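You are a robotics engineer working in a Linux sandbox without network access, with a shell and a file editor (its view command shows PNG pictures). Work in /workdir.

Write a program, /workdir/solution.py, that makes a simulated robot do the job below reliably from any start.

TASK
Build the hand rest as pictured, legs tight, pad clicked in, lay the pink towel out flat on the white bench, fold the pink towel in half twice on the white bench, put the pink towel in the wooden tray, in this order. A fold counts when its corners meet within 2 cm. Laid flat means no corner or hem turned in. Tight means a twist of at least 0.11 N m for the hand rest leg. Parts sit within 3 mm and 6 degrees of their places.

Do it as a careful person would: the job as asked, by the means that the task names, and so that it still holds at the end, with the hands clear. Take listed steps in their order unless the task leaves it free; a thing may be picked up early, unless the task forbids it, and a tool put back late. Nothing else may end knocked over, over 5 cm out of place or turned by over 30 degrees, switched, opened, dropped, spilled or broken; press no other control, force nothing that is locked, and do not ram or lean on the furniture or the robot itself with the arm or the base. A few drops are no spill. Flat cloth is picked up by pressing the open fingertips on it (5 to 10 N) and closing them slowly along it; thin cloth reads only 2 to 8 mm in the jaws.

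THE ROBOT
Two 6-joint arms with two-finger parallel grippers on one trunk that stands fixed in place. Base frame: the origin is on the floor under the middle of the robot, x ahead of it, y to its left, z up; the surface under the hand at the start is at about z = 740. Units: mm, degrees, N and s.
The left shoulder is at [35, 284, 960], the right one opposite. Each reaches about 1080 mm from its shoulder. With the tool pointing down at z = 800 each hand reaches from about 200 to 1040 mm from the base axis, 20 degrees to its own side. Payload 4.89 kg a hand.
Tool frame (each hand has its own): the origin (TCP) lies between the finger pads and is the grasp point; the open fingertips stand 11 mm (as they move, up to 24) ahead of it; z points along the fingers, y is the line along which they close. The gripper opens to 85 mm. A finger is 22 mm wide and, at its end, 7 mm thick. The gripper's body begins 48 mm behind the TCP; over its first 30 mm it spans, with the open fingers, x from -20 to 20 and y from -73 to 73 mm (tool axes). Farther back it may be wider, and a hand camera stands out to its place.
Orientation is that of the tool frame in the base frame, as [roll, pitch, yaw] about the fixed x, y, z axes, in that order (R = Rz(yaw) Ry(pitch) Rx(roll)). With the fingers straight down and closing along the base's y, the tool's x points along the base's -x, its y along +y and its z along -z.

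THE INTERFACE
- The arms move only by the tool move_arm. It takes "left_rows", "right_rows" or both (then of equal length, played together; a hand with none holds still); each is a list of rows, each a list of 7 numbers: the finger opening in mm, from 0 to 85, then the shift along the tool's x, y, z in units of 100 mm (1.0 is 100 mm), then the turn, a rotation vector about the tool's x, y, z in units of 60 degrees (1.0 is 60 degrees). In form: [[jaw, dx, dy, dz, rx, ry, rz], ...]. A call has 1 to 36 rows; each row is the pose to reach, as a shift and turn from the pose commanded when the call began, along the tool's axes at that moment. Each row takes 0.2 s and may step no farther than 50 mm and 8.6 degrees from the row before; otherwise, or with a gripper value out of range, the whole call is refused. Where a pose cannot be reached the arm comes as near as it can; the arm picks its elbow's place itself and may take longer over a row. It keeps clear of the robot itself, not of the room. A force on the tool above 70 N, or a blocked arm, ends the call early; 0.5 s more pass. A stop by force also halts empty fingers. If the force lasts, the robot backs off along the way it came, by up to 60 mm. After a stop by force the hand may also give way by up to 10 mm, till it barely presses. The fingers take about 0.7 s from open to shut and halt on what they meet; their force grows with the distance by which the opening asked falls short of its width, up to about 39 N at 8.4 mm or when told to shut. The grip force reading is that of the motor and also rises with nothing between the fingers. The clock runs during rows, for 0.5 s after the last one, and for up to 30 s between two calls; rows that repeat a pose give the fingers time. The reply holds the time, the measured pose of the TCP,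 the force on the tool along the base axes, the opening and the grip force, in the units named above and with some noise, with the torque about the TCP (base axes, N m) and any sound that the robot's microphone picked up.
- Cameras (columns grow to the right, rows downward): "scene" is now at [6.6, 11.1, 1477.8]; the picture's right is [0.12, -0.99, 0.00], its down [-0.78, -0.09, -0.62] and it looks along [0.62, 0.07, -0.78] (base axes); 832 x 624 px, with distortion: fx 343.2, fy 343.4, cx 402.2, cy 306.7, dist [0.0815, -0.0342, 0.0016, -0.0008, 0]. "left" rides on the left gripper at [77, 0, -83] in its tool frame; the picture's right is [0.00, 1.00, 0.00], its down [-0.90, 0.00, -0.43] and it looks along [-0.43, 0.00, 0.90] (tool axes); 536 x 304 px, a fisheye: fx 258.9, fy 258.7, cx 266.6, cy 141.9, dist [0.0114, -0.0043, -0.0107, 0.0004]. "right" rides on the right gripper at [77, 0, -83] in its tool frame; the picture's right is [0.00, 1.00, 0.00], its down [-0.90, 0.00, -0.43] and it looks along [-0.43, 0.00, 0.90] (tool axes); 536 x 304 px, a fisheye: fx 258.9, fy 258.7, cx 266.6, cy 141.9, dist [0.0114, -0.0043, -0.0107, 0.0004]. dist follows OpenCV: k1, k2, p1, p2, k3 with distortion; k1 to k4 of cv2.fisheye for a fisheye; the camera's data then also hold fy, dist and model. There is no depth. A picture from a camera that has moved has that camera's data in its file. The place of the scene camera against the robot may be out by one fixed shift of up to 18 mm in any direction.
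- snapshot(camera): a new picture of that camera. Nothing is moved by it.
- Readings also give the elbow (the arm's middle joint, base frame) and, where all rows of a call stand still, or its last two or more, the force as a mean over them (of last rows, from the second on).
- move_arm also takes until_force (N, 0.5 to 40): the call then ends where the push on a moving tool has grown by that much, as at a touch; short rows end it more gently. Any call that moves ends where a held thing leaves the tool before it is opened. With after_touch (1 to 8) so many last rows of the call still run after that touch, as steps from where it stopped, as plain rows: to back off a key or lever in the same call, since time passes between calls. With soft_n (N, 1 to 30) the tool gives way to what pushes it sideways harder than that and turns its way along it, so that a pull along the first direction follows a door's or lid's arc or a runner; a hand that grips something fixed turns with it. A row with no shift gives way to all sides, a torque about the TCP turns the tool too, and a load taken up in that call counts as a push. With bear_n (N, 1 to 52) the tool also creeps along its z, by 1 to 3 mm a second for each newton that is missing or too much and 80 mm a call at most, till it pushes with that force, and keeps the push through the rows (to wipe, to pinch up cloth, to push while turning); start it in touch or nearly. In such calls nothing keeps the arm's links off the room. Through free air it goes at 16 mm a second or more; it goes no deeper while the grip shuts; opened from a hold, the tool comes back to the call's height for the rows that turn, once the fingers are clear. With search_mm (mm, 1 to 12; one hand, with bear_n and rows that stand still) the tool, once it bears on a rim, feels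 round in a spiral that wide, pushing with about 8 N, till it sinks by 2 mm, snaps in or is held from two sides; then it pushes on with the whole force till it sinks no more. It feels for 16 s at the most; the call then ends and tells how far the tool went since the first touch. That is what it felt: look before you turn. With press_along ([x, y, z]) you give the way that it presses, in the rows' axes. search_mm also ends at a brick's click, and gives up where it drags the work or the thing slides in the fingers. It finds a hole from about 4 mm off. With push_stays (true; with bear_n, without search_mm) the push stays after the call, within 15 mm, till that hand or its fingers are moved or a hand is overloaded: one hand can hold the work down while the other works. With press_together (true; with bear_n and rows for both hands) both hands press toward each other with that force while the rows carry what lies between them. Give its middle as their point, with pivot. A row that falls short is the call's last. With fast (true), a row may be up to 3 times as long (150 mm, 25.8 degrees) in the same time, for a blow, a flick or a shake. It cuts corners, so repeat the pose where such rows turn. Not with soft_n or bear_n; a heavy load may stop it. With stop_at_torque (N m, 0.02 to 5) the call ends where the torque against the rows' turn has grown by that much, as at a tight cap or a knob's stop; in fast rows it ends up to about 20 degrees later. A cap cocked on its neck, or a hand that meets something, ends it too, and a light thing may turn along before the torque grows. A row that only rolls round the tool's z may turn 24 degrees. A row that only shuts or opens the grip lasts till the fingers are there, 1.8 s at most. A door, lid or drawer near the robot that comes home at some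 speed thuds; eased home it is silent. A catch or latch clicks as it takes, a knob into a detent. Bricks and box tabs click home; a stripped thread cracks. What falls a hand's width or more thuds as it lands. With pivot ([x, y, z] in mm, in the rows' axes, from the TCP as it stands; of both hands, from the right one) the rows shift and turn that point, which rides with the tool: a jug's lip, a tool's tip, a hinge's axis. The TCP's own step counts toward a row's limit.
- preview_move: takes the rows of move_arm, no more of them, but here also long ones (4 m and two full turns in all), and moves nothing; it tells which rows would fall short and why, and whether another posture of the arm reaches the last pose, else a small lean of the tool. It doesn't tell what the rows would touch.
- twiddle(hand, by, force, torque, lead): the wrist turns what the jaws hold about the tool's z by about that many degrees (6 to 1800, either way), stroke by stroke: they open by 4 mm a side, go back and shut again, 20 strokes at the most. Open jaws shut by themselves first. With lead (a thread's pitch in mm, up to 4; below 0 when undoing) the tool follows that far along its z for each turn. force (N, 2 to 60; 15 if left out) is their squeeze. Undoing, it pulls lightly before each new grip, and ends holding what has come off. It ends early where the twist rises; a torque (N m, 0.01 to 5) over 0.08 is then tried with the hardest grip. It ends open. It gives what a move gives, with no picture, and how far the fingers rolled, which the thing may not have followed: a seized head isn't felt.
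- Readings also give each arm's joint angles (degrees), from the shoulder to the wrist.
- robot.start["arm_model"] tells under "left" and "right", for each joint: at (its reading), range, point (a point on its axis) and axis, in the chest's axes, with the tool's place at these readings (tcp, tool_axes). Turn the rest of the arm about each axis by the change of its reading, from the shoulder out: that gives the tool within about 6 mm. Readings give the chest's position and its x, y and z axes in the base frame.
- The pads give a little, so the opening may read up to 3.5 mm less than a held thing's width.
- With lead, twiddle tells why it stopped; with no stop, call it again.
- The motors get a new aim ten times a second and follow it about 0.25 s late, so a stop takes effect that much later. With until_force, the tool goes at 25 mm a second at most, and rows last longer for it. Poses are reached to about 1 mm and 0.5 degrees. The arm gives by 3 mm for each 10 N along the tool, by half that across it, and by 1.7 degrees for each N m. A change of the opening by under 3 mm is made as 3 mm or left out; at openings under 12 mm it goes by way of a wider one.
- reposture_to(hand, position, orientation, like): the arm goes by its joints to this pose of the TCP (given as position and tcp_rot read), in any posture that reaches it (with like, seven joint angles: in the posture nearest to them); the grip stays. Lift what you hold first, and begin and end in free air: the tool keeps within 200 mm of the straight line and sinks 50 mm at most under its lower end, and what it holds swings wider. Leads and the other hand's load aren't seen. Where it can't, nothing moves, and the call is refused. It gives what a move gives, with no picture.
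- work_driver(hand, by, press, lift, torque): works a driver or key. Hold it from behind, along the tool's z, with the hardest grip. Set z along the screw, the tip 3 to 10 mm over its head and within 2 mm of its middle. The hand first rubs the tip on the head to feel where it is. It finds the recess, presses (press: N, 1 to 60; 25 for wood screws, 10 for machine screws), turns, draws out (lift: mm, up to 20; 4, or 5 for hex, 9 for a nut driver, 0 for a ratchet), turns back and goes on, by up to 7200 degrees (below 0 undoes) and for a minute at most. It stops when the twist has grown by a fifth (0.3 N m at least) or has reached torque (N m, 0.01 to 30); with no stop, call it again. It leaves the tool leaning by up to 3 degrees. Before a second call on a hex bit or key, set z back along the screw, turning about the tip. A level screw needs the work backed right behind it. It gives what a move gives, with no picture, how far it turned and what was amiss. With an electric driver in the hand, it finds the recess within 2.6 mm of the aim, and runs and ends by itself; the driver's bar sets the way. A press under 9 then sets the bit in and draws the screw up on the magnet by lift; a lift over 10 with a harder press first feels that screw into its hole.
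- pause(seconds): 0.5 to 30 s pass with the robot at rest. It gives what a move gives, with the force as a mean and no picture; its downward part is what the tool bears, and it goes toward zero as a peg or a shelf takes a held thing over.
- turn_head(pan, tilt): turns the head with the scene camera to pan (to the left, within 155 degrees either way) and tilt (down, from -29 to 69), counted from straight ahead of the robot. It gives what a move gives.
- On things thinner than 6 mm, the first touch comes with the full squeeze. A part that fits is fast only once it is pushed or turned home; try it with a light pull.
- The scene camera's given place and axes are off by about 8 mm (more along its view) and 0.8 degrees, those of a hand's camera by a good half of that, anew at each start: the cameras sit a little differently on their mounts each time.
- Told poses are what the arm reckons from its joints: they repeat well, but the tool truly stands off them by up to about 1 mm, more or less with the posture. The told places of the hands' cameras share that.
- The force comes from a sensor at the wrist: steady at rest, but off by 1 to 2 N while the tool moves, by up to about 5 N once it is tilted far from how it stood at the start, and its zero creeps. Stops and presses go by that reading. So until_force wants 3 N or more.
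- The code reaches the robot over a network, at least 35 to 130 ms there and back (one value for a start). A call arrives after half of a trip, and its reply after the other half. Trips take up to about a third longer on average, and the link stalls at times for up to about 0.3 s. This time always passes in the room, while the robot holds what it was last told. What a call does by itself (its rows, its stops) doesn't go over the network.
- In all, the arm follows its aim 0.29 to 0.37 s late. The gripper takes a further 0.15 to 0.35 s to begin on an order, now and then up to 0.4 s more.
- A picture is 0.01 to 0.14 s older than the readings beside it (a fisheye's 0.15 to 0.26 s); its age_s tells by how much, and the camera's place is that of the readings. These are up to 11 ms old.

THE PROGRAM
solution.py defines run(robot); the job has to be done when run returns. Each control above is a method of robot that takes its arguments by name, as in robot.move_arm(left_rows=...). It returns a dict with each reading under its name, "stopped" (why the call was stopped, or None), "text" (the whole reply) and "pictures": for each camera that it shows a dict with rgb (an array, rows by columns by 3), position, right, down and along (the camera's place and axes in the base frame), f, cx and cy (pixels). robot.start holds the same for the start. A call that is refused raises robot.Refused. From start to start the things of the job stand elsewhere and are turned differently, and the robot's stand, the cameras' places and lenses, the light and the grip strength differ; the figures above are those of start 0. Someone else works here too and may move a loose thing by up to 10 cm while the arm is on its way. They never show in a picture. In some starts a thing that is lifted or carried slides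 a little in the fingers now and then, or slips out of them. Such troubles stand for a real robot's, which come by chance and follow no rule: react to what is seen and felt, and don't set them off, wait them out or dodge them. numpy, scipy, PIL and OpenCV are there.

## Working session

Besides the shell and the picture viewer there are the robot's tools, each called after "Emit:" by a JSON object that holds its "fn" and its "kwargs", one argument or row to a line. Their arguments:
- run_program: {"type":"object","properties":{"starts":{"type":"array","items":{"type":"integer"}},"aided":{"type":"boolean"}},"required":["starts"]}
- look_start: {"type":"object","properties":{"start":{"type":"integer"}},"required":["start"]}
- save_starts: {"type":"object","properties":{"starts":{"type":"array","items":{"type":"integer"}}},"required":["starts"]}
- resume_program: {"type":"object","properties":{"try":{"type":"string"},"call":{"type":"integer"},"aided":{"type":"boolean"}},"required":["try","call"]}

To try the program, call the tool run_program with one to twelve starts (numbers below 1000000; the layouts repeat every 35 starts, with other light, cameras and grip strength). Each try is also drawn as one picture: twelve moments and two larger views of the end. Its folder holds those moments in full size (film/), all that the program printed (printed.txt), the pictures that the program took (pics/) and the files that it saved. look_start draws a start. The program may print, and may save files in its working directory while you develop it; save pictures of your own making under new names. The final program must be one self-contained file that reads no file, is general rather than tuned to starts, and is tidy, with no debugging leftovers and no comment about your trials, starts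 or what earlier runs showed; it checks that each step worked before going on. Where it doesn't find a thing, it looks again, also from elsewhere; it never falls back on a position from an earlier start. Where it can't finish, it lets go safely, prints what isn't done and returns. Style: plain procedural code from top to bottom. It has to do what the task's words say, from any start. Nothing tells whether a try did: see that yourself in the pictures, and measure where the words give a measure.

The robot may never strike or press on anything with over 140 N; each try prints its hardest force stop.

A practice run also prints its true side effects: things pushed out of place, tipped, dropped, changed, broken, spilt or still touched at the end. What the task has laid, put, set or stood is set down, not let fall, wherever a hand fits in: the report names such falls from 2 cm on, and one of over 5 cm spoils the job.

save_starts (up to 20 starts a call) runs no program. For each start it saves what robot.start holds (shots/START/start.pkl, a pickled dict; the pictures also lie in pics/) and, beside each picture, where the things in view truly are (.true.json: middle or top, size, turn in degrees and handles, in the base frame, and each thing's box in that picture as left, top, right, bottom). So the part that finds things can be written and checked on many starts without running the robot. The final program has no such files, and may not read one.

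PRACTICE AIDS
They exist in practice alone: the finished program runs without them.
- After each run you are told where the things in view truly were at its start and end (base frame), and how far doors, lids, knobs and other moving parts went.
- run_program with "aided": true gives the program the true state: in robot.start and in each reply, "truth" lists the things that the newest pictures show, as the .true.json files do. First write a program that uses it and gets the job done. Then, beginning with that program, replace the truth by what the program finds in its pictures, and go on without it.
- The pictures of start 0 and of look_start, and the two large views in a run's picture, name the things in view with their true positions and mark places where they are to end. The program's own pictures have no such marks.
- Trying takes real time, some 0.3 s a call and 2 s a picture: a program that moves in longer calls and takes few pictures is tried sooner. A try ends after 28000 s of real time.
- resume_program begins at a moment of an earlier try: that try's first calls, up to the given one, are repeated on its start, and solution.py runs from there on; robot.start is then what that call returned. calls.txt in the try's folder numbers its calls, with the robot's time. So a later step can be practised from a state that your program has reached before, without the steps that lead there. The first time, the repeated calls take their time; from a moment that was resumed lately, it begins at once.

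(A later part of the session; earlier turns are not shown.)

Emit:
{"fn": "run_program", "kwargs": {
  "starts": [227,235,221,216,229,240,212,225,213,230,237,220],
  "aided": true
}}

```text
start 227: the program ran to its end; ended at 844 s after 389 calls; force stops 0; side effects: none; picture: runs/035_start227/film.png
truly, at the start (base frame, mm): hand rest deck middle [495.0, -147.0, 754.0], turned 0.0 degrees; hand rest leg middle [308.0, -49.0, 780.0], turned -2.0 degrees; hand rest leg middle [369.0, -24.0, 780.0], turned 76.0 degrees; wrist pad middle [472.0, -241.0, 762.0], turned 177.0 degrees; pink towel middle [450.0, 228.0, 768.0], its own corners [[386.0, 324.0, 743.0], [511.0, 234.0, 743.0], [354.0, 156.0, 761.0], [461.0, 354.0, 749.0]], 21% lying open; white bench top [645.0, 190.0, 740.0], turned 90.0 degrees; wooden tray top [459.0, 530.0, 746.0], turned -113.0 degrees; hand rest base middle [495.0, -53.0, 756.0], turned 0.0 degrees; wooden tray middle [459.0, 530.0, 754.0], turned -113.0 degrees; purple work board middle [450.0, -145.0, 747.0], turned -90.0 degrees; leaflet middle [800.0, 539.0, 873.0], turned -90.0 degrees
truly, at the end (base frame, mm): hand rest deck middle [495.0, -147.0, 754.0], turned 0.0 degrees; hand rest leg middle [308.0, -49.0, 780.0], turned -2.0 degrees; hand rest leg middle [369.0, -24.0, 780.0], turned 76.0 degrees; wrist pad middle [472.0, -241.0, 762.0], turned 177.0 degrees; pink towel middle [578.0, 157.0, 751.0], its own corners [[497.0, 126.0, 765.0], [500.0, 56.0, 743.0], [467.0, 80.0, 744.0], [487.0, 129.0, 757.0]], 34% lying open; white bench top [645.0, 190.0, 740.0], turned 90.0 degrees; wooden tray top [459.0, 530.0, 746.0], turned -113.0 degrees; purple work board middle [450.0, -145.0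, 747.0], turned -90.0 degrees; hand rest base middle [495.0, -53.0, 756.0], turned 0.0 degrees

start 235: the program ran to its end; ended at 834 s after 437 calls; force stops 0; side effects: none; picture: runs/035_start235/film.png
truly, at the start (base frame, mm): hand rest deck middle [595.0, -147.0, 754.0], turned 0.0 degrees; hand rest leg middle [413.0, -123.0, 780.0], turned -123.0 degrees; hand rest leg middle [409.0, -28.0, 780.0], turned 66.0 degrees; wrist pad middle [597.0, -289.0, 761.0], turned 6.0 degrees; pink towel middle [556.0, 214.0, 767.0], its own corners [[488.0, 317.0, 743.0], [614.0, 225.0, 743.0], [474.0, 164.0, 743.0], [550.0, 330.0, 754.0]], 21% lying open; white bench top [745.0, 190.0, 740.0], turned 90.0 degrees; wooden tray top [534.0, 546.0, 746.0], turned -67.0 degrees; hand rest base middle [595.0, -53.0, 756.0], turned 0.0 degrees; purple work board middle [550.0, -145.0, 747.0], turned -90.0 degrees; wooden tray middle [534.0, 546.0, 754.0], turned -67.0 degrees
truly, at the end (base frame, mm): hand rest deck middle [595.0, -147.0, 754.0], turned 0.0 degrees; hand rest leg middle [413.0, -123.0, 780.0], turned -123.0 degrees; hand rest leg middle [409.0, -28.0, 780.0], turned 66.0 degrees; wrist pad middle [597.0, -289.0, 761.0], turned 6.0 degrees; pink towel middle [612.0, 55.0, 752.0], its own corners [[686.0, 113.0, 751.0], [457.0, 78.0, 743.0], [420.0, 65.0, 762.0], [682.0, 124.0, 743.0]], 37% lying open; white bench top [745.0, 190.0, 740.0], turned 90.0 degrees; wooden tray top [534.0, 546.0, 746.0], turned -67.0 degrees; purple work board middle [550.0, -145.0, 747.0], turned -90.0 degrees; hand rest base middle [595.0, -53.0, 756.0], turned 0.0 degrees

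start 221: the program ran to its end; ended at 900 s after 451 calls; force stops 0; side effects: none; picture: runs/035_start221/film.png
truly, at the start (base frame, mm): hand rest deck middle [645.0, -197.0, 754.0], turned 0.0 degrees; hand rest leg middle [511.0, -119.0, 780.0], turned -101.0 degrees; hand rest leg middle [489.0, -174.0, 780.0], turned -60.0 degrees; wrist pad middle [675.0, -333.0, 762.0], turned -45.0 degrees; pink towel middle [576.0, 175.0, 765.0], its own corners [[497.0, 268.0, 743.0], [617.0, 181.0, 742.0], [491.0, 104.0, 743.0], [613.0, 286.0, 744.0]], 24% lying open; white bench top [795.0, 140.0, 740.0], turned 90.0 degrees; wooden tray top [610.0, 482.0, 746.0], turned -85.0 degrees; purple work board middle [600.0, -195.0, 747.0], turned -90.0 degrees; hand rest base middle [645.0, -103.0, 756.0], turned 0.0 degrees; wooden tray middle [610.0, 482.0, 754.0], turned -85.0 degrees; leaflet middle [995.0, 473.0, 873.0], turned -103.0 degrees
truly, at the end (base frame, mm): hand rest deck middle [645.0, -197.0, 754.0], turned 0.0 degrees; hand rest leg middle [511.0, -119.0, 780.0], turned -101.0 degrees; hand rest leg middle [489.0, -174.0, 780.0], turned -60.0 degrees; wrist pad middle [675.0, -333.0, 762.0], turned -45.0 degrees; pink towel middle [710.0, 63.0, 751.0], its own corners [[594.0, 18.0, 744.0], [662.0, 176.0, 751.0], [644.0, 176.0, 744.0], [578.0, 32.0, 752.0]], 35% lying open; white bench top [795.0, 140.0, 740.0], turned 90.0 degrees; wooden tray top [610.0, 482.0, 746.0], turned -85.0 degrees; purple work board middle [600.0, -195.0, 747.0], turned -90.0 degrees; hand rest base middle [645.0, -103.0, 756.0], turned 0.0 degrees

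start 216: the program ran to its end; ended at 840 s after 435 calls; force stops 0; side effects: none; picture: runs/035_start216/film.png
truly, at the start (base frame, mm): hand rest deck middle [445.0, -297.0, 754.0], turned 0.0 degrees; hand rest leg middle [232.0, -243.0, 780.0], turned 58.0 degrees; hand rest leg middle [305.0, -206.0, 780.0], turned 95.0 degrees; wrist pad middle [445.0, -385.0, 762.0], turned 0.0 degrees; pink towel middle [386.0, 30.0, 765.0], its own corners [[301.0, 115.0, 743.0], [424.0, 39.0, 742.0], [307.0, -58.0, 745.0], [421.0, 144.0, 745.0]], 24% lying open; white bench top [595.0, 40.0, 740.0], turned 90.0 degrees; wooden tray top [382.0, 307.0, 746.0], turned -79.0 degrees; hand rest base middle [445.0, -203.0, 756.0], turned 0.0 degrees; purple work board middle [400.0, -295.0, 747.0], turned -90.0 degrees; leaflet middle [805.0, 363.0, 873.0], turned -84.0 degrees; wooden tray middle [382.0, 307.0, 754.0], turned -79.0 degrees
truly, at the end (base frame, mm): hand rest deck middle [445.0, -297.0, 754.0], turned 0.0 degrees; hand rest leg middle [232.0, -243.0, 780.0], turned 58.0 degrees; hand rest leg middle [305.0, -206.0, 780.0], turned 95.0 degrees; wrist pad middle [445.0, -385.0, 762.0], turned 0.0 degrees; pink towel middle [579.0, 3.0, 751.0], its own corners [[625.0, -128.0, 758.0], [635.0, -156.0, 743.0], [433.0, -24.0, 743.0], [707.0, 86.0, 759.0]], 46% lying open; white bench top [595.0, 40.0, 740.0], turned 90.0 degrees; wooden tray top [382.0, 307.0, 746.0], turned -79.0 degrees; purple work board middle [400.0, -295.0, 747.0], turned -90.0 degrees; hand rest base middle [445.0, -203.0, 756.0], turned 0.0 degrees

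start 229: the program ran to its end; ended at 805 s after 409 calls; force stops 0; side effects: none; picture: runs/035_start229/film.png
truly, at the start (base frame, mm): hand rest deck middle [364.0, -250.0, 754.0], turned -2.0 degrees; hand rest leg middle [262.0, -175.0, 780.0], turned -169.0 degrees; hand rest leg middle [321.0, -160.0, 780.0], turned -83.0 degrees; wrist pad middle [445.0, -335.0, 762.0], turned 0.0 degrees; pink towel middle [423.0, 82.0, 766.0], its own corners [[356.0, 181.0, 743.0], [481.0, 95.0, 743.0], [333.0, -25.0, 749.0], [467.0, 195.0, 743.0]], 23% lying open; white bench top [595.0, 90.0, 740.0], turned 90.0 degrees; wooden tray top [399.0, 386.0, 746.0], turned -62.0 degrees; leaflet middle [718.0, 432.0, 873.0], turned -99.0 degrees; hand rest base middle [445.0, -153.0, 756.0], turned 0.0 degrees; purple work board middle [400.0, -245.0, 747.0], turned -90.0 degrees; wooden tray middle [399.0, 386.0, 754.0], turned -62.0 degrees
truly, at the end (base frame, mm): hand rest deck middle [364.0, -250.0, 754.0], turned -2.0 degrees; hand rest leg middle [262.0, -175.0, 780.0], turned -169.0 degrees; hand rest leg middle [321.0, -160.0, 780.0], turned -83.0 degrees; wrist pad middle [445.0, -335.0, 762.0], turned 0.0 degrees; pink towel middle [520.0, 6.0, 746.0], its own corners [[306.0, -80.0, 744.0], [654.0, -25.0, 743.0], [737.0, 77.0, 743.0], [372.0, 175.0, 743.0]], 85% lying open; white bench top [595.0, 90.0, 740.0], turned 90.0 degrees; wooden tray top [399.0, 386.0, 746.0], turned -62.0 degrees; purple work board middle [400.0, -245.0, 747.0], turned -90.0 degrees; hand rest base middle [445.0, -153.0, 756.0], turned 0.0 degrees

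start 240: the program crashed; ended at 0 s after 0 calls; force stops 0; side effects: none; picture: runs/035_start240/film.png
truly, at the start (base frame, mm): hand rest deck middle [495.0, -247.0, 754.0], turned 0.0 degrees; hand rest leg middle [360.0, -232.0, 780.0], turned 32.0 degrees; hand rest leg middle [313.0, -164.0, 780.0], turned -73.0 degrees; wrist pad middle [495.0, -335.0, 762.0], turned 0.0 degrees; pink towel middle [444.0, 69.0, 765.0], its own corners [[359.0, 151.0, 743.0], [479.0, 71.0, 742.0], [400.0, 39.0, 772.0], [490.0, 169.0, 745.0]], 23% lying open; white bench top [645.0, 90.0, 740.0], turned 90.0 degrees; wooden tray top [457.0, 451.0, 746.0], turned -59.0 degrees; hand rest base middle [495.0, -153.0, 756.0], turned 0.0 degrees; purple work board middle [450.0, -245.0, 747.0], turned -90.0 degrees; leaflet middle [841.0, 401.0, 873.0], turned -78.0 degrees
truly, at the end (base frame, mm): hand rest deck middle [495.0, -247.0, 754.0], turned 0.0 degrees; hand rest leg middle [360.0, -232.0, 780.0], turned 32.0 degrees; hand rest leg middle [313.0, -164.0, 780.0], turned -73.0 degrees; wrist pad middle [495.0, -335.0, 762.0], turned 0.0 degrees; pink towel middle [444.0, 69.0, 765.0], its own corners [[359.0, 151.0, 743.0], [479.0, 71.0, 742.0], [400.0, 39.0, 772.0], [490.0, 169.0, 745.0]], 23% lying open; white bench top [645.0, 90.0, 740.0], turned 90.0 degrees; wooden tray top [457.0, 451.0, 746.0], turned -59.0 degrees; hand rest base middle [495.0, -153.0, 756.0], turned 0.0 degrees; purple work board middle [450.0, -245.0, 747.0], turned -90.0 degrees; leaflet middle [841.0, 401.0, 873.0], turned -78.0 degrees
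Traceback (most recent call last):
  File "solution.py", line 1153, in run
    state['V'] = LAYOUTS.index(which(robot)); begin(_Robot(robot))
                               ~~~~~^^^^^^^
  File "solution.py", line 1108, in which
    p = np.array([t for t in robot.start['truth'] if t['name'] == 'wooden tray' and 'centre' in t][0]['centre'][:2])
                 ~~~~~~~~~~~~~~~~~~~~~~~~~~~~~~~~~~~~~~~~~~~~~~~~~~~~~~~~~~~~~~~~~~~~~~~~~~~~~~~~~^^^
IndexError: list index out of range

start 212: the program ran to its end; ended at 968 s after 503 calls; force stops 0; side effects: none; picture: runs/035_start212/film.png
truly, at the start (base frame, mm): hand rest deck middle [595.0, -147.0, 754.0], turned 0.0 degrees; hand rest leg middle [399.0, -132.0, 780.0], turned 21.0 degrees; hand rest leg middle [460.0, -68.0, 780.0], turned 46.0 degrees; wrist pad middle [571.0, -247.0, 762.0], turned 2.0 degrees; pink towel middle [596.0, 203.0, 766.0], its own corners [[525.0, 305.0, 743.0], [652.0, 218.0, 743.0], [514.0, 98.0, 743.0], [648.0, 308.0, 744.0]], 23% lying open; white bench top [745.0, 190.0, 740.0], turned 90.0 degrees; wooden tray top [538.0, 502.0, 746.0], turned -119.0 degrees; purple work board middle [550.0, -145.0, 747.0], turned -90.0 degrees; hand rest base middle [595.0, -53.0, 756.0], turned 0.0 degrees; wooden tray middle [538.0, 502.0, 754.0], turned -119.0 degrees
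truly, at the end (base frame, mm): hand rest deck middle [595.0, -147.0, 754.0], turned 0.0 degrees; hand rest leg middle [399.0, -132.0, 780.0], turned 21.0 degrees; hand rest leg middle [460.0, -68.0, 780.0], turned 46.0 degrees; wrist pad middle [571.0, -247.0, 762.0], turned 2.0 degrees; pink towel middle [534.0, 499.0, 758.0], its own corners [[436.0, 506.0, 772.0], [418.0, 464.0, 752.0], [423.0, 498.0, 755.0], [429.0, 500.0, 764.0]], 29% lying open; white bench top [745.0, 190.0, 740.0], turned 90.0 degrees; wooden tray top [538.0, 502.0, 746.0], turned -119.0 degrees; purple work board middle [550.0, -145.0, 747.0], turned -90.0 degrees; wooden tray middle [538.0, 502.0, 754.0], turned -119.0 degrees; hand rest base middle [595.0, -53.0, 756.0], turned 0.0 degrees

start 225: the program ran to its end; ended at 844 s after 430 calls; force stops 0; side effects: none; picture: runs/035_start225/film.png
truly, at the start (base frame, mm): hand rest deck middle [495.0, -247.0, 754.0], turned 0.0 degrees; hand rest leg middle [296.0, -205.0, 780.0], turned -113.0 degrees; hand rest leg middle [370.0, -143.0, 780.0], turned 14.0 degrees; wrist pad middle [495.0, -335.0, 762.0], turned 0.0 degrees; pink towel middle [418.0, 26.0, 768.0], its own corners [[334.0, 111.0, 743.0], [469.0, 45.0, 743.0], [366.0, -93.0, 745.0], [442.0, 125.0, 743.0]], 20% lying open; white bench top [645.0, 90.0, 740.0], turned 90.0 degrees; wooden tray top [479.0, 342.0, 746.0], turned -97.0 degrees; hand rest base middle [495.0, -153.0, 756.0], turned 0.0 degrees; purple work board middle [450.0, -245.0, 747.0], turned -90.0 degrees; wooden tray middle [479.0, 342.0, 754.0], turned -97.0 degrees; leaflet middle [839.0, 441.0, 873.0], turned -80.0 degrees
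truly, at the end (base frame, mm): hand rest deck middle [495.0, -247.0, 754.0], turned 0.0 degrees; hand rest leg middle [296.0, -205.0, 780.0], turned -113.0 degrees; hand rest leg middle [370.0, -143.0, 780.0], turned 14.0 degrees; wrist pad middle [495.0, -335.0, 762.0], turned 0.0 degrees; pink towel middle [596.0, 32.0, 753.0], its own corners [[508.0, 84.0, 748.0], [589.0, 171.0, 743.0], [537.0, 148.0, 745.0], [493.0, 42.0, 743.0]], 35% lying open; white bench top [645.0, 90.0, 740.0], turned 90.0 degrees; wooden tray top [479.0, 342.0, 746.0], turned -97.0 degrees; purple work board middle [450.0, -245.0, 747.0], turned -90.0 degrees; hand rest base middle [495.0, -153.0, 756.0], turned 0.0 degrees

start 213: the program ran to its end; ended at 845 s after 442 calls; force stops 0; side effects: none; picture: runs/035_start213/film.png
truly, at the start (base frame, mm): hand rest deck middle [545.0, -247.0, 754.0], turned 0.0 degrees; hand rest leg middle [347.0, -138.0, 780.0], turned -117.0 degrees; hand rest leg middle [338.0, -262.0, 780.0], turned 152.0 degrees; wrist pad middle [447.0, -351.0, 762.0], turned 0.0 degrees; pink towel middle [468.0, 67.0, 767.0], its own corners [[388.0, 154.0, 743.0], [528.0, 73.0, 743.0], [381.0, -12.0, 743.0], [447.0, 192.0, 750.0]], 23% lying open; white bench top [695.0, 90.0, 740.0], turned 90.0 degrees; wooden tray top [489.0, 362.0, 746.0], turned -105.0 degrees; purple work board middle [500.0, -245.0, 747.0], turned -90.0 degrees; wooden tray middle [489.0, 362.0, 754.0], turned -105.0 degrees; hand rest base middle [545.0, -153.0, 756.0], turned 0.0 degrees
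truly, at the end (base frame, mm): hand rest deck middle [545.0, -247.0, 754.0], turned 0.0 degrees; hand rest leg middle [347.0, -138.0, 780.0], turned -117.0 degrees; hand rest leg middle [338.0, -262.0, 780.0], turned 152.0 degrees; wrist pad middle [447.0, -351.0, 762.0], turned 0.0 degrees; pink towel middle [613.0, 55.0, 751.0], its own corners [[522.0, 6.0, 757.0], [514.0, -22.0, 761.0], [530.0, -30.0, 744.0], [538.0, 0.0, 766.0]], 30% lying open; white bench top [695.0, 90.0, 740.0], turned 90.0 degrees; wooden tray top [489.0, 362.0, 746.0], turned -105.0 degrees; purple work board middle [500.0, -245.0, 747.0], turned -90.0 degrees; hand rest base middle [545.0, -153.0, 756.0], turned 0.0 degrees

start 230: the program ran to its end; ended at 918 s after 474 calls; force stops 0; side effects: none; picture: runs/035_start230/film.png
truly, at the start (base frame, mm): hand rest deck middle [645.0, -347.0, 754.0], turned 0.0 degrees; hand rest leg middle [448.0, -301.0, 780.0], turned -171.0 degrees; hand rest leg middle [478.0, -346.0, 780.0], turned -113.0 degrees; wrist pad middle [645.0, -435.0, 762.0], turned 0.0 degrees; pink towel middle [581.0, 39.0, 767.0], its own corners [[504.0, 139.0, 743.0], [637.0, 57.0, 743.0], [499.0, -46.0, 745.0], [621.0, 131.0, 743.0]], 21% lying open; white bench top [795.0, -10.0, 740.0], turned 90.0 degrees; wooden tray top [626.0, 356.0, 746.0], turned -103.0 degrees; hand rest base middle [645.0, -253.0, 756.0], turned 0.0 degrees; purple work board middle [600.0, -345.0, 747.0], turned -90.0 degrees; wooden tray middle [626.0, 356.0, 754.0], turned -103.0 degrees
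truly, at the end (base frame, mm): hand rest deck middle [645.0, -347.0, 754.0], turned 0.0 degrees; hand rest leg middle [448.0, -301.0, 780.0], turned -171.0 degrees; hand rest leg middle [478.0, -346.0, 780.0], turned -113.0 degrees; wrist pad middle [645.0, -435.0, 762.0], turned 0.0 degrees; pink towel middle [774.0, -52.0, 760.0], its own corners [[693.0, -30.0, 755.0], [660.0, -40.0, 756.0], [645.0, -20.0, 746.0], [731.0, -33.0, 761.0]], 24% lying open; white bench top [795.0, -10.0, 740.0], turned 90.0 degrees; wooden tray top [626.0, 356.0, 746.0], turned -103.0 degrees; purple work board middle [600.0, -345.0, 747.0], turned -90.0 degrees; hand rest base middle [645.0, -253.0, 756.0], turned 0.0 degrees

start 237: the program ran to its end; ended at 788 s after 384 calls; force stops 0; side effects: none; picture: runs/035_start237/film.png
truly, at the start (base frame, mm): hand rest deck middle [545.0, -297.0, 754.0], turned 0.0 degrees; hand rest leg middle [402.0, -269.0, 780.0], turned 116.0 degrees; hand rest leg middle [334.0, -224.0, 780.0], turned -33.0 degrees; wrist pad middle [554.0, -422.0, 762.0], turned 35.0 degrees; pink towel middle [455.0, 101.0, 766.0], its own corners [[370.0, 179.0, 743.0], [510.0, 126.0, 743.0], [390.0, -1.0, 743.0], [437.0, 225.0, 751.0]], 19% lying open; white bench top [695.0, 40.0, 740.0], turned 90.0 degrees; wooden tray top [536.0, 348.0, 746.0], turned -85.0 degrees; wooden tray middle [536.0, 348.0, 754.0], turned -85.0 degrees; purple work board middle [500.0, -295.0, 747.0], turned -90.0 degrees; hand rest base middle [545.0, -203.0, 756.0], turned 0.0 degrees; leaflet middle [897.0, 375.0, 873.0], turned -106.0 degrees
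truly, at the end (base frame, mm): hand rest deck middle [545.0, -297.0, 754.0], turned 0.0 degrees; hand rest leg middle [402.0, -269.0, 780.0], turned 116.0 degrees; hand rest leg middle [334.0, -224.0, 780.0], turned -33.0 degrees; wrist pad middle [554.0, -422.0, 762.0], turned 35.0 degrees; pink towel middle [567.0, -34.0, 750.0], its own corners [[409.0, -156.0, 748.0], [488.0, 131.0, 743.0], [714.0, 133.0, 748.0], [566.0, -111.0, 781.0]], 70% lying open; white bench top [695.0, 40.0, 740.0], turned 90.0 degrees; wooden tray top [536.0, 348.0, 746.0], turned -85.0 degrees; purple work board middle [500.0, -295.0, 747.0], turned -90.0 degrees; hand rest base middle [545.0, -203.0, 756.0], turned 0.0 degrees

start 220: the program ran to its end; ended at 999 s after 473 calls; force stops 0; side effects: none; picture: runs/035_start220/film.png
truly, at the start (base frame, mm): hand rest deck middle [601.0, -295.0, 754.0], turned 178.0 degrees; hand rest leg middle [588.0, -228.0, 780.0], turned -143.0 degrees; hand rest leg middle [413.0, -252.0, 780.0], turned -141.0 degrees; wrist pad middle [554.0, -391.0, 761.0], turned -168.0 degrees; pink towel middle [484.0, 66.0, 765.0], its own corners [[395.0, 139.0, 743.0], [520.0, 75.0, 742.0], [444.0, -62.0, 743.0], [499.0, 188.0, 744.0]], 25% lying open; white bench top [745.0, 90.0, 740.0], turned 90.0 degrees; wooden tray top [531.0, 380.0, 746.0], turned -66.0 degrees; purple work board middle [550.0, -245.0, 747.0], turned -90.0 degrees; hand rest base middle [595.0, -153.0, 756.0], turned 0.0 degrees; wooden tray middle [531.0, 380.0, 754.0], turned -66.0 degrees
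truly, at the end (base frame, mm): hand rest deck middle [601.0, -295.0, 754.0], turned 178.0 degrees; hand rest leg middle [588.0, -228.0, 780.0], turned -143.0 degrees; hand rest leg middle [413.0, -252.0, 780.0], turned -141.0 degrees; wrist pad middle [554.0, -391.0, 761.0], turned -168.0 degrees; pink towel middle [528.0, 381.0, 760.0], its own corners [[470.0, 283.0, 760.0], [452.0, 308.0, 765.0], [457.0, 319.0, 772.0], [471.0, 279.0, 751.0]], 27% lying open; white bench top [745.0, 90.0, 740.0], turned 90.0 degrees; wooden tray top [531.0, 380.0, 746.0], turned -66.0 degrees; purple work board middle [550.0, -245.0, 747.0], turned -90.0 degrees; wooden tray middle [531.0, 380.0, 754.0], turned -66.0 degrees; hand rest base middle [595.0, -153.0, 756.0], turned 0.0 degrees
```

```bash
cd /workdir && bash dev/R 035; grep -h TRAYFIT runs/035*/log.txt
```

```text
## 212 spans: 451 225 222 246 242 316 0 0 234 232 
variant P0 6.5 808
f=1 382x142 s13 top68 F1 [5,7,1] [1,5,7] yaw 0 vis [[-3,3],[2,2]]
f=2 201x151 s16 top69 F2 w8/6 spread 23 [[6,7,2],[-16,14,4],[1,11,22]] slid [4,-13] -7
f=2 202x148 s15 top71 TR w8 spread 22 [[6,6,2],[-15,13,5],[3,10,22]] off [-43,343] 23/-29
f=2 201x149 s15 top72 TR w8 spread 22 [[5,7,2],[-15,13,5],[4,10,22]] off [-55,333] 25/-29
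f=None 193x141 s29 top94 TR w9 spread 21 [[4,-14,5],[-15,-11,7],[6,-7,23]] off [1,7] -3/-29
variant P2 8 808
f=1 390x146 s14 top70 F1 [-11,-24,4] [-16,8,15] yaw 0 vis [[9,12],[4,-4]]
f=None 195x158 s14 top72 F2 w8/8 spread 30 [[-11,-24,4],[-10,-24,12],[-7,-29,22]] slid [5,2] -1
f=None 185x165 s22 top77 TR w10 spread 46 [[-12,-32,3],[-8,-37,12],[-5,-45,20]] off [-3,6] -0/-29
## 213 spans: 290 451 175 243 197 251 0 267 224 107 
variant P2 6.5 796
f=1 385x143 s9 top69 F1 [-1,7,6] [-3,8,13] yaw -0 vis [[0,2],[6,4]]
f=2 194x150 s13 top73 F2 w7/6 spread 23 [[0,8,6],[-6,-13,15],[10,-13,24]] slid [-2,1] -5
f=2 181x148 s19 top84 TR w12 spread 21 [[-4,2,6],[-7,-17,14],[12,-12,24]] off [-2,-12] -2/-15
variant P1 8 796
f=1 388x143 s12 top65 F1 [-4,-18,17] [-8,8,3] yaw -1 vis [[4,10],[0,1]]
f=2 198x155 s13 top78 F2 w8/7 spread 29 [[-7,-17,14],[5,-21,15],[18,-23,21]] slid [13,8] 1
f=None 188x157 s19 top79 TR w12 spread 30 [[-11,-21,16],[-2,-27,16],[12,-27,24]] off [-5,-7] -3/-15
## 216 spans: 420 227 0 174 430 244 203 212 236 
variant P0 8 808
f=1 385x144 s11 top70 F1 [-4,-22,2] [-3,6,6] yaw 1 vis [[5,10],[4,1]]
f=2 197x146 s8 top71 F2 w8/7 spread 21 [[-5,-21,2],[-9,-5,5],[2,-10,21]] slid [12,-9] -5
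f=2 186x147 s21 top83 TR w9 spread 30 [[-2,-30,3],[-7,-18,9],[11,-19,23]] off [-2,7] -1/11
variant P2 6.5 796
f=1 385x146 s13 top68 F1 [-3,10,7] [-3,11,2] yaw -0 vis [[-2,5],[3,5]]
f=2 197x150 s12 top78 F2 w8/7 spread 25 [[-3,9,7],[-10,-10,21],[4,-14,22]] slid [5,1] -5
f=2 185x151 s22 top79 TR w9 spread 28 [[-4,0,7],[-9,-24,21],[6,-25,23]] off [0,-2] -3/11
## 220 spans: 395 198 173 352 0 182 0 212 223 247 351 
variant P2 8 808
f=1 388x144 s15 top68 F1 [-8,-24,7] [-8,5,8] yaw 0 vis [[10,13],[6,2]]
f=2 197x152 s11 top70 F2 w7/8 spread 25 [[-9,-24,3],[0,-19,17],[6,-21,20]] slid [7,1] -2
f=None 187x161 s31 top88 TR w9 spread 41 [[-7,-35,6],[5,-40,17],[11,-39,21]] off [-6,6] -1/24
variant P1 6.5 796
f=1 383x145 s11 top67 F1 [0,7,11] [-3,7,7] yaw 1 vis [[-2,2],[4,2]]
f=None 197x160 s23 top72 F2 w8/8 spread 31 [[1,6,11],[-12,-22,15],[2,-25,23]] slid [10,13] 0
f=None 183x161 s31 top90 TR w11 spread 42 [[0,-4,9],[-9,-34,14],[0,-42,21]] off [-4,-6] -5/24
## 221 spans: 450 448 451 342 361 146 
variant P2 6.5 808
f=1 383x147 s13 top60 F1 [1,3,9] [2,5,8] yaw 0 vis [[-1,-1],[5,1]]
f=None 203x163 s27 top70 F2 w8/7 spread 39 [[2,4,10],[-25,-24,8],[-6,-27,20]] slid [10,-3] -12
f=None 203x162 s27 top71 TR w7 spread 36 [[2,4,10],[-20,-25,9],[0,-25,20]] off [-47,366] -12/5
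f=None 204x162 s26 top71 TR w7 spread 35 [[3,3,10],[-21,-22,9],[-1,-24,20]] off [7,370] -20/5
f=None 203x162 s25 top71 TR w7 spread 35 [[2,4,10],[-19,-24,9],[2,-24,20]] off [-31,356] -15/5
f=None 203x161 s26 top72 TR w8 spread 35 [[3,3,10],[-21,-22,9],[0,-22,20]] off [13,359] -22/5
f=None 203x162 s26 top73 TR w7 spread 34 [[2,4,10],[-21,-22,9],[0,-22,20]] off [15,352] -22/5
f=None 203x163 s28 top73 TR w7 spread 35 [[2,3,10],[-21,-23,9],[0,-21,20]] off [20,345] -23/5
f=None 202x163 s26 top72 TR w7 spread 35 [[2,4,10],[-18,-26,9],[4,-21,20]] off [-21,331] -17/5
f=None 203x164 s28 top73 TR w8 spread 35 [[3,4,10],[-21,-22,9],[2,-21,20]] off [29,333] -26/5
f=None 203x163 s27 top73 TR w8 spread 36 [[3,4,10],[-21,-23,9],[2,-22,20]] off [35,325] -27/5
f=None 203x164 s27 top73 TR w7 spread 36 [[4,4,10],[-19,-23,9],[3,-22,20]] off [36,318] -28/5
f=None 204x164 s27 top73 TR w7 spread 36 [[3,4,10],[-21,-24,9],[2,-21,20]] off [47,308] -30/5
## 225 spans: 451 343 350 352 218 229 228 207 263 410 243 240 181 
variant P1 8 808
f=None 390x149 s21 top68 F1 [-12,-25,8] [-18,6,13] yaw -1
variant P0 6.5 796
f=1 386x148 s14 top62 F1 [-5,-28,3] [-6,3,5] yaw -0 vis [[7,16],[7,1]]
f=None 213x153 s16 top71 F2 w6/6 spread 62 [[-7,-28,3],[25,2,5],[47,3,16]] slid [9,-4] -3
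## 227 spans: 442 342 214 105 220 382 234 120 
variant P0 6.5 796
f=1 384x143 s13 top65 F1 [4,3,9] [1,4,6] yaw -1 vis [[-3,0],[3,2]]
f=2 204x144 s18 top72 F2 w8/6 spread 23 [[4,3,6],[-18,-4,12],[1,-5,21]] slid [9,-6] -4
f=None 191x151 s25 top86 TR w10 spread 30 [[3,-16,5],[-18,-23,12],[5,-19,21]] off [-8,7] -4/-23
variant P2 8 796
f=1 390x150 s17 top65 F1 [-12,-24,7] [-12,8,6] yaw -0 vis [[11,12],[2,-3]]
f=None 195x163 s15 top72 F2 w7/8 spread 36 [[-14,-25,7],[-11,-30,16],[-6,-36,23]] slid [5,3] -2
f=None 182x172 s25 top76 TR w10 spread 55 [[-11,-39,7],[-7,-48,16],[-4,-55,23]] off [-2,4] -1/-23
## 229 spans: 437 237 225 244 257 211 243 193 368 
variant P1 6.5 796
f=1 383x145 s12 top68 F1 [-1,7,5] [-3,7,11] yaw -0 vis [[0,4],[6,3]]
f=2 195x155 s18 top71 F2 w8/7 spread 27 [[-1,7,5],[0,-15,16],[15,-15,24]] slid [9,13] 1
f=None 184x163 s34 top89 TR w10 spread 42 [[-2,-15,5],[0,-40,13],[12,-40,22]] off [-2,-5] -0/28
variant P0 8 796
f=1 391x149 s15 top71 F1 [13,24,1] [-17,8,14] yaw 0 vis [[14,12],[8,-4]]
f=None 203x156 s16 top69 F2 w6/6 spread 45 [[12,23,1],[18,29,4],[31,32,11]] slid [13,-11] -3
f=2 193x149 s21 top81 TR w10 spread 41 [[14,35,2],[14,28,6],[26,31,13]] off [-2,10] -5/28
## 230 spans: 439 224 106 217 165 0 352 247 0 
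variant P0 8 796
f=1 384x149 s17 top64 F1 [-5,-25,3] [-9,8,7] yaw -1 vis [[7,11],[4,1]]
f=2 196x149 s13 top74 F2 w8/8 spread 25 [[-6,-24,4],[-13,-5,7],[-9,-11,22]] slid [2,-10] -9
      #139 t279 {} l [624.7,397.2,814.6] F[0.6,0.4,0.2] w60.1 stopped in row 4 (left hand): the arm was blocked; the commanded pose is now the measured one
      #140 t280 {} l [623.3,394.6,820.5] F[0.1,0.0,0.2] w85.2 stopped in row 2 (left hand): the arm was blocked; the commanded pose is now the measured one
      #142 t282 {} l [622.6,394.5,865.2] F[-0.1,-0.1,0.2] w85.2 stopped in row 4 (left hand): the arm was blocked; the commanded pose is now the measured one
f=None 185x147 s25 top88 TR w10 spread 30 [[-8,-29,3],[-16,-15,9],[-7,-15,23]] off [1,8] -3/-13
variant P2 6.5 808
f=1 383x144 s13 top70 F1 [3,7,7] [3,3,7] yaw 1 vis [[-2,2],[2,0]]
f=None 201x155 s29 top81 F2 w8/8 spread 33 [[3,7,8],[-16,-20,12],[3,-21,23]] slid [9,5] -4
      #374 t718 {} l [625.5,384.8,820.6] F[0.2,-0.4,0.1] w60.5 stopped in row 4 (left hand): the arm was blocked (forearm on something outside); the commanded pose is now th
f=None 189x160 s21 top81 TR w9 spread 38 [[5,5,8],[-12,-29,14],[9,-28,23]] off [-13,8] -3/-13
      #396 t762 {} l [691.4,383.4,892.0] F[0.0,-0.2,-0.8] w40.0 r [667.2,278.3,889.8] F[2.3,0.5,-0.6] w40.4 stopped in row 28 (left hand): the arm was blocked; the commanded pose is now the 
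      #413 t798 {} l [578.3,412.1,910.2] F[0.3,-0.5,-0.2] w39.6 r [529.5,292.5,906.0] F[2.1,-0.7,0.0] w40.4 stopped in row 26 (left hand): the arm was blocked (forearm on something outside);
      #430 t835 {} l [547.1,386.4,908.8] F[0.2,-0.2,-0.3] w40.0 r [525.2,291.8,907.2] F[1.4,0.0,-1.0] w40.4 stopped in row 28 (left hand): the arm was blocked (forearm on something outside);
## 235 spans: 0 172 0 185 228 212 190 178 450 230 0 220 360 
variant P1 8 796
f=1 389x147 s15 top66 F1 [-8,-24,6] [-12,8,7] yaw 0 vis [[11,12],[6,-6]]
f=2 198x148 s11 top74 F2 w8/8 spread 26 [[-9,-24,5],[1,-11,11],[8,-13,22]] slid [7,5] 0
f=2 190x150 s13 top77 TR w10 spread 31 [[-11,-29,5],[-1,-20,10],[8,-19,21]] off [-1,12] -3/23
## 237 spans: 431 230 246 360 385 364 217 370 238 218 218 
variant P1 6.5 808
f=1 384x145 s9 top69 F1 [-2,5,7] [-4,6,13] yaw -0 vis [[-1,1],[5,3]]
f=2 192x154 s15 top73 F2 w9/7 spread 26 [[-2,4,7],[-9,-17,18],[4,-21,25]] slid [8,2] -3
f=None 181x163 s28 top85 TR w10 spread 40 [[-2,-12,7],[-7,-37,17],[6,-40,24]] off [-3,-6] -0/5
## 240 spans: 
TRAYFIT [1.6,3.1,0.1] 0.18
TRAYFIT [1.8,3.6,0.0] 0.18
TRAYFIT [0.8,3.1,-0.0] 0.18
TRAYFIT [0.9,3.4,-0.1] 0.18
TRAYFIT [-0.8,1.5,0.2] 0.21
TRAYFIT [-0.4,2.4,0.3] 0.19
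TRAYFIT [-1.5,1.9,0.1] 0.22
TRAYFIT [-0.6,1.9,0.2] 0.19
TRAYFIT [1.3,3.3,-0.1] 0.18
TRAYFIT [1.5,3.2,0.3] 0.18
TRAYFIT [-1.3,2.4,0.7] 0.18
TRAYFIT [-0.9,1.6,0.6] 0.18
TRAYFIT [0.7,2.9,-0.0] 0.18
TRAYFIT [0.3,2.2,-0.0] 0.20
TRAYFIT [-0.8,2.5,0.2] 0.13
TRAYFIT [-0.2,1.3,0.2] 0.20grep: /workdir/runs/035_start240/log.txt: No such file or directory
grep: /workdir/runs/035_start240/log.txt: No such file or directory
```

```bash
cd /workdir && ls -t dev | head -70 | tr '\n' ' '; echo; ls runs | sed 's/_start.*//' | uniq -c | awk '{printf "%s(%s) ", $2, $1}'; echo; grep -l lay_doubled dev/*.py runs/*/solution.py 2>/dev/null | head -30; cat src_v1/e_fold.py | sed -n 25,100p
```

```text
v3.py r4.py y4.py y3.py carries.py N y2.py y1.py Y ylib.py v2.py x8.py x7.py v1.py r3.py hook.py build.sh x6.py xlib.py V x5.py x4.py x3.py x2.py X x1.py R r2.py which.py ed.py off.py seq.py mock.py draw.py L check.py r1.py d2.py d1.py e6.py tl.py e5.py logp.py vis0.py pick.py e4.py e3.py lib1.py e2.py mont.py e1.py lib0.py 
003(1) 004(1) 005(3) 006(6) 007(12) 008(1) 009(1) 010(1) 011(10) 012(1) 013(10) 014(8) 015(10) 016(12) 017(12) 018(1) 019(1) 020(1) 021(1) 022(1) 023(1) 024(1) 025(1) 026(12) 027(1) 028(1) 029(12) 030(1) 031(1) 032(1) 033(1) 034(1) 035(12) 
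dev/hook.py
runs/015_start105/solution.py
runs/015_start107/solution.py
runs/015_start109/solution.py
runs/015_start111/solution.py
runs/015_start112/solution.py
runs/015_start116/solution.py
runs/015_start123/solution.py
runs/015_start124/solution.py
runs/015_start128/solution.py
runs/015_start138/solution.py
runs/016_start1/solution.py
runs/016_start105/solution.py
runs/016_start107/solution.py
runs/016_start109/solution.py
runs/016_start111/solution.py
runs/016_start112/solution.py
runs/016_start116/solution.py
runs/016_start123/solution.py
runs/016_start124/solution.py
runs/016_start128/solution.py
runs/016_start138/solution.py
runs/016_start15/solution.py
runs/017_start10/solution.py
runs/017_start105/solution.py
runs/017_start107/solution.py
runs/017_start109/solution.py
runs/017_start111/solution.py
runs/017_start112/solution.py
runs/017_start116/solution.py


def put_back(hands):
    if hands:
        move({hand: [shifted(aim(hand), [0, 0, -25])] for hand in hands}, step=15)
        release(hands)


def fold_lengthwise(rim):
    """Lifts the flat towel by both ends of its middle line. The long hems touch down first and are dragged straight."""
    corners = square_corners(rim)
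    near, far = corners[[0, 3]].mean(0), corners[[1, 2]].mean(0)
    yaw = bearing(far - near)
    spots = dict(zip(HANDS if lane()[1] < 60 else HANDS[::-1], (20, distance(near, far) - 20)))
    hands = pinch({hand: tips_at(pose(near + along * way(yaw), 747, yaw), 40) for hand, along in spots.items()}, rim)
    if len(hands) < 2:
        put_back(hands)
        return
    stages = [(20, 925, 0), (150, 925, 1), (150, 879, 1), (65, 837, 1), (20, 815, 1), (-30, 755, 1)]
    carry({hand: [tips_at(pose(lane(along, across), z, 0, 0, TRIM['lean1'] * lean)) for across, z, lean in stages]
           for hand, along in spots.items()}, 18)
    release(hands)


def hem_poses(corner, yaw, along, z, lean, stagger=0, opening=0):
    """Both hands on the short hems of the doubled towel. The left one closes along them, so that they spring flat."""
    left = corner + along * way(yaw) + 22 * way(yaw - 90)
    right = left - stagger * way(yaw) + 102 * way(yaw - 90)
    return {'left': tips_at(pose(left, z, yaw, lean), opening),
            'right': tips_at(pose(right, z, yaw - 90, -19, max(lean, 0)), opening)}


def fold_across(rim):
    """Takes the far end of the doubled towel over to the near end. Let go just short of it, the hems unroll onto it."""
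    _, _, far, near = square_corners(rim)
    yaw = bearing(far - near)
    hands = pinch(hem_poses(far, yaw, -7, 752, TRIM['pick'], 13, 40), rim)
    if len(hands) < 2 or reading('left', 'width') < 5:
        put_back(hands)
        return
    near = near + TRIM['dy'] * way(yaw - 90)
    drop = TRIM['drop']
    stages = [hem_poses(far, yaw, -60, 835, 0, 12), hem_poses(far, yaw, -150, 870, 10, 6), hem_poses(far, yaw, -215, 850, drop),
              hem_poses(near, yaw, TRIM['off'] + 25, TRIM['z'] + 30, drop), hem_poses(near, yaw, TRIM['off'], TRIM['z'], drop)]
    carry({hand: [stage[hand] for stage in stages] for hand in hands}, 18)
    release(hands)


def over_tray(along, z, lean=0):
    tray = state['tray']
    return tips_at(pose(tray[:2] + along * way(tray[2]) + 12 * way(tray[2] + 90), z, tray[2] - 94, -12, lean))


def put_in_tray(rim):
    """Takes the folded towel by all its short hems at once, which keeps them together, and draws it into the tray."""
    right, _, _, left = square_corners(rim)
    yaw = bearing(right - left)
    grip = tips_at(pose(left + TRIM['aside'] * way(yaw) + TRIM['inset'] * way(yaw + 90), 750, yaw, -12, 8), 70)
    hands = pinch({'left': grip}, rim, 70)
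    if not hands or reading('left', 'width') < 11:
        put_back(hands)
        return
    carry({'left': [shifted(grip, [*40 * way(yaw + 90), 100]), shifted(grip, [*110 * way(yaw + 90), 225]),
                    over_tray(94, 985)]}, 18)
    state['tray'] = find_tray()
    carry({'left': [over_tray(94, 966), over_tray(94, 891), over_tray(35, 861), over_tray(-12, 811, TRIM['tl']),
                    over_tray(-38, 770, TRIM['tl'])]}, 18)
    release(hands, 70)


def in_lane(rim):
    return outside_block(rim, np.r_[lane(205), 0], (470, 370)).max() < 0 and abs(rectangle(rim)[0][2]) < 25


def fold_and_put_away():
    """Each look at the towel decides the next move. A fold that has come out badly is spread out and made anew."""
```

```bash
cd /workdir && bash dev/R 029; ls runs/035_start237 runs/035_start237/pics | head -30; tail -1 runs/035_start237/towel.jsonl
```

```text
## 144 spans: 451 236 247 405 206 221 
variant {aside: 56, lean1: 42}
f=0 384x280 s8 open1.0 top750
f=1 385x144 s12 open0.51 top767 FOLD1 [1,6,5] [-2,6,16] vis [-1,1,9,-1]
f=1 380x144 s16 open0.5 top772 ROSS spread 376 [[2,6,5],[369,-19,4],[376,-1,-1]] slid [12,-5]
f=1 382x142 s16 open0.5 top776 ROSS spread 371 [[1,5,5],[365,-27,5],[371,6,-1]] slid [19,-11]
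f=None 380x143 s20 open0.5 top777 ROSS spread 369 [[2,5,5],[362,-26,5],[369,8,-1]] slid [26,-24]
f=0 384x278 s9 open1.0 top750
f=1 384x145 s10 open0.5 top767 FOLD1 [2,7,6] [1,2,6] vis [1,3,7,-4]
  stage 2 slid [13.0,-7.0]
  stage 3 slid [12.0,-7.0]
f=2 197x145 s12 open0.27 top778 ROSS spread 18 [[1,7,6],[-6,8,12],[12,9,23]] slid [1,-8]
f=2 183x141 s17 open0.25 top782 TRAY spread 22 [[2,21,6],[-6,20,9],[6,21,30]] off [-7,-3] 5
   PAT spread 22 [[1,21,6],[-6,20,9],[8,20,32]] top 783.0
   touch 759.8
   STROKE spread 43 [[-4,4,2],[-9,2,1],[-43,-5,23]] top 799.0
## 146 spans: 0 451 244 202 245 246 
variant {aside: 56, lean1: 42}
f=0 384x282 s6 open1.0 top753
f=1 385x142 s13 open0.51 top772 FOLD1 [4,11,5] [3,2,11] vis [-3,5,5,0]
  stage 2 slid [14.0,-6.0]
  stage 3 slid [10.0,-7.0]
f=2 196x142 s18 open0.26 top784 ROSS spread 21 [[5,10,5],[-7,8,12],[12,-1,26]] slid [-5,-10]
f=2 184x136 s15 open0.26 top790 TRAY spread 20 [[-3,15,0],[-6,19,6],[8,15,34]] off [7,-5] 5
   PAT spread 24 [[-4,19,0],[-7,23,5],[9,17,26]] top 784.0
   touch 759.6
   STROKE spread 30 [[-16,12,0],[-24,11,1],[-28,-9,14]] top 782.0
## 151 spans: 0 374 346 
variant {aside: 42, lean1: 42}
      #157 t476 {} l [517.4,255.6,805.8] F[-0.4,-0.2,-0.2] w4.0 r [514.7,100.1,802.7] F[-0.7,-0.2,-0.4] w0.3 stopped in row 3 (right hand): the held thing left the tool; the commanded pose i
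f=0 383x282 s10 open0.99 top751
f=1 386x142 s15 open0.5 top768 FOLD1 [5,4,5] [3,-2,11] vis [-2,2,8,1]
  stage 2 slid [14.0,-7.0]
  stage 3 slid [14.0,-7.0]
f=2 198x145 s15 open0.26 top775 ROSS spread 18 [[5,3,5],[-3,4,11],[14,8,19]] slid [2,-11]
f=2 184x136 s12 open0.25 top789 TRAY spread 17 [[-9,8,4],[-13,10,9],[-1,15,33]] off [3,-16] 7
   PAT spread 17 [[-11,10,3],[-13,12,9],[1,15,33]] top 783.0
   touch 759.3
   STROKE spread 18 [[-6,-1,1],[-11,-2,0],[-18,-2,7]] top 791.0
## 166 spans: 275 179 244 
variant {aside: 56, lean1: 48}
f=0 383x279 s6 open1.0 top749
f=1 385x144 s11 open0.5 top767 FOLD1 [2,8,8] [0,6,12] vis [-2,5,5,4]
  stage 2 slid [11.0,-6.0]
  stage 3 slid [11.0,-6.0]
f=2 196x142 s13 open0.26 top780 ROSS spread 18 [[2,8,7],[-3,3,17],[15,-2,24]] slid [0,-12]
f=2 191x138 s14 open0.26 top781 TRAY spread 22 [[-12,0,1],[-8,-9,10],[6,-13,32]] off [8,-2] 9
   PAT spread 23 [[-12,-1,4],[-8,-9,11],[8,-13,25]] top 777.0
   touch 759.3
   STROKE spread 50 [[-23,-5,0],[-33,-19,0],[-37,-33,11]] top 786.0
## 174 spans: 451 344 214 
variant {aside: 42, lean1: 48}
f=0 385x279 s7 open1.0 top748
f=1 383x143 s10 open0.52 top765 FOLD1 [1,7,7] [0,6,8] vis [-2,4,5,4]
  stage 2 slid [12.0,-7.0]
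  stage 3 slid [12.0,-7.0]
f=2 194x143 s11 open0.26 top771 ROSS spread 16 [[2,6,7],[-8,2,14],[8,1,19]] slid [-2,-8]
f=2 193x131 s13 open0.26 top782 TRAY spread 16 [[-14,0,0],[-16,2,7],[-3,2,18]] off [5,-13] 3
   PAT spread 17 [[-15,0,0],[-17,3,8],[-3,3,18]] top 782.0
   touch 758.8
   STROKE spread 43 [[-30,-6,0],[-35,-9,0],[-41,-14,0]] top 798.0
## 175 spans: 444 305 242 
variant {aside: 42, lean1: 42}
f=0 383x279 s8 open1.0 top750
f=1 385x143 s12 open0.52 top770 FOLD1 [-3,2,6] [-3,5,10] vis [-4,0,4,3]
  stage 2 slid [11.0,-9.0]
  stage 3 slid [11.0,-9.0]
f=2 196x140 s10 open0.26 top771 ROSS spread 15 [[-2,1,6],[-7,-2,13],[8,-3,20]] slid [1,-14]
f=2 191x132 s15 open0.26 top783 TRAY spread 14 [[-9,1,4],[-11,-1,10],[3,-3,19]] off [1,-3] 13
   PAT spread 14 [[-9,1,5],[-11,-1,10],[3,-3,19]] top 783.0
   touch 759.2
   STROKE spread 37 [[-13,0,1],[-23,-6,2],[-31,-20,-1]] top 794.0
## 176 spans: 428 250 209 178 195 195 181 244 
variant {aside: 56, lean1: 48}
      #182 t549 {} l [826.5,-54.1,827.9] F[-0.4,-0.5,-0.5] w4.3 r [405.7,-54.3,827.6] F[0.0,0.4,0.5] w0.0 stopped in row 6 (right hand): the held thing left the tool; the commanded pose is n
f=0 385x279 s7 open1.0 top751
f=1 385x144 s10 open0.52 top761 FOLD1 [4,6,12] [2,0,11] vis [-2,4,6,3]
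  stage 2 slid [12.0,-7.0]
  stage 3 slid [12.0,-7.0]
f=2 197x143 s10 open0.27 top772 ROSS spread 20 [[3,7,9],[-6,5,16],[13,-1,26]] slid [-1,-13]
f=2 191x133 s10 open0.26 top780 TRAY spread 16 [[-6,7,5],[-11,7,10],[4,1,27]] off [9,3] 3
   PAT spread 16 [[-6,7,5],[-11,7,10],[4,1,28]] top 779.0
   touch 759.3
   STROKE spread 48 [[-21,1,1],[-35,-3,0],[-46,-14,8]] top 784.0
## 177 spans: 448 230 
variant {aside: 42, lean1: 48}
f=0 384x279 s8 open1.0 top748
f=1 382x143 s12 open0.51 top771 FOLD1 [-2,9,5] [-3,5,5] vis [-3,6,1,5]
  stage 2 slid [8.0,-6.0]
  stage 3 slid [7.0,-6.0]
f=2 194x141 s8 open0.26 top777 ROSS spread 17 [[-2,9,5],[1,4,19],[13,0,25]] slid [-2,-10]
f=2 184x136 s19 open0.25 top794 TRAY spread 13 [[-6,10,0],[-9,10,40],[4,8,45]] off [5,-5] 8
   PAT spread 17 [[-8,14,0],[-11,9,36],[6,6,42]] top 791.0
   touch 758.7
   STROKE spread 34 [[-7,9,0],[-29,0,14],[-32,-11,10]] top 785.0
## 178 spans: 283 0 231 198 330 214 337 242 
variant {aside: 56, lean1: 42}
f=0 384x280 s7 open1.0 top749
f=1 384x143 s13 open0.51 top765 FOLD1 [-2,2,8] [-3,7,8] vis [-3,2,4,-0]
  stage 2 slid [10.0,-4.0]
  stage 3 slid [10.0,-4.0]
f=2 202x141 s9 open0.26 top775 ROSS spread 31 [[-1,2,8],[6,-1,13],[30,-4,20]] slid [9,-4]
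f=2 192x136 s16 open0.26 top790 TRAY spread 32 [[-2,11,5],[12,16,32],[28,15,33]] off [8,3] 2
   PAT spread 36 [[-2,15,3],[13,19,25],[30,19,27]] top 789.0
   touch 759.2
   STROKE spread 24 [[-10,19,-2],[0,24,24],[7,22,30]] top 789.0
## 183 spans: 271 220 346 227 219 193 
variant {aside: 42, lean1: 48}
f=0 382x280 s7 open1.0 top747
f=1 384x143 s10 open0.51 top764 FOLD1 [0,6,5] [0,4,8] vis [3,5,8,2]
  stage 2 slid [11.0,-6.0]
  stage 3 slid [11.0,-6.0]
f=2 193x148 s9 open0.27 top770 ROSS spread 17 [[0,6,5],[4,11,18],[16,5,22]] slid [-1,-14]
f=2 184x136 s13 open0.25 top792 TRAY spread 18 [[-5,7,3],[-10,15,29],[1,9,41]] off [6,-8] 9
   PAT spread 25 [[-6,17,0],[-4,25,13],[6,19,22]] top 778.0
   touch 758.9
   STROKE spread 25 [[-5,7,0],[-23,8,2],[-25,-1,6]] top 783.0
## 193 spans: 0 192 240 
variant {aside: 42, lean1: 42}
f=0 384x280 s6 open1.0 top748
f=1 385x142 s13 open0.52 top773 FOLD1 [1,6,5] [3,5,8] vis [-1,3,8,2]
  stage 2 slid [12.0,-8.0]
  stage 3 slid [12.0,-8.0]
f=2 195x145 s11 open0.27 top772 ROSS spread 18 [[2,7,5],[-1,7,14],[17,6,23]] slid [4,-9]
f=2 181x138 s15 open0.25 top800 TRAY spread 22 [[-15,7,19],[-11,11,29],[7,7,51]] off [4,-11] 7
   PAT spread 21 [[-14,12,0],[-13,17,9],[0,16,30]] top 785.0
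   touch 759.3
   STROKE spread 37 [[-16,3,0],[-35,3,5],[-37,3,29]] top 783.0
## 195 spans: 
variant {aside: 56, lean1: 48}
GIVEUP Traceback (most recent call last):
    raise RuntimeError(trouble)
RuntimeError: the pad does not go into the deck
runs/035_start237:
calls.txt
film
film.png
log.txt
pics
printed.txt
solution.py
towel.jsonl

runs/035_start237/pics:
000_left.json
000_left.png
000_right.json
000_right.png
000_scene.json
000_scene.png
005_scene.json
005_scene.png
007_right.json
007_right.png
010_right.json
010_right.png
013_right.json
013_right.png
016_right.json
016_right.png
018_right.json
018_right.png
021_right.json
[384, {"name": "pink towel", "centre": [567.0, -34.0, 750.0], "corners": [[469.0, 131.0, 755.0], [409.0, -156.0, 748.0], [684.0, -116.0, 765.0], [714.0, 133.0, 748.0]], "top_z": 781.0, "own_corners": [[409.0, -156.0, 748.0], [488.0, 131.0, 743.0], [714.0, 133.0, 748.0], [566.0, -111.0, 781.0]], "lies_open": 0.7}]
```

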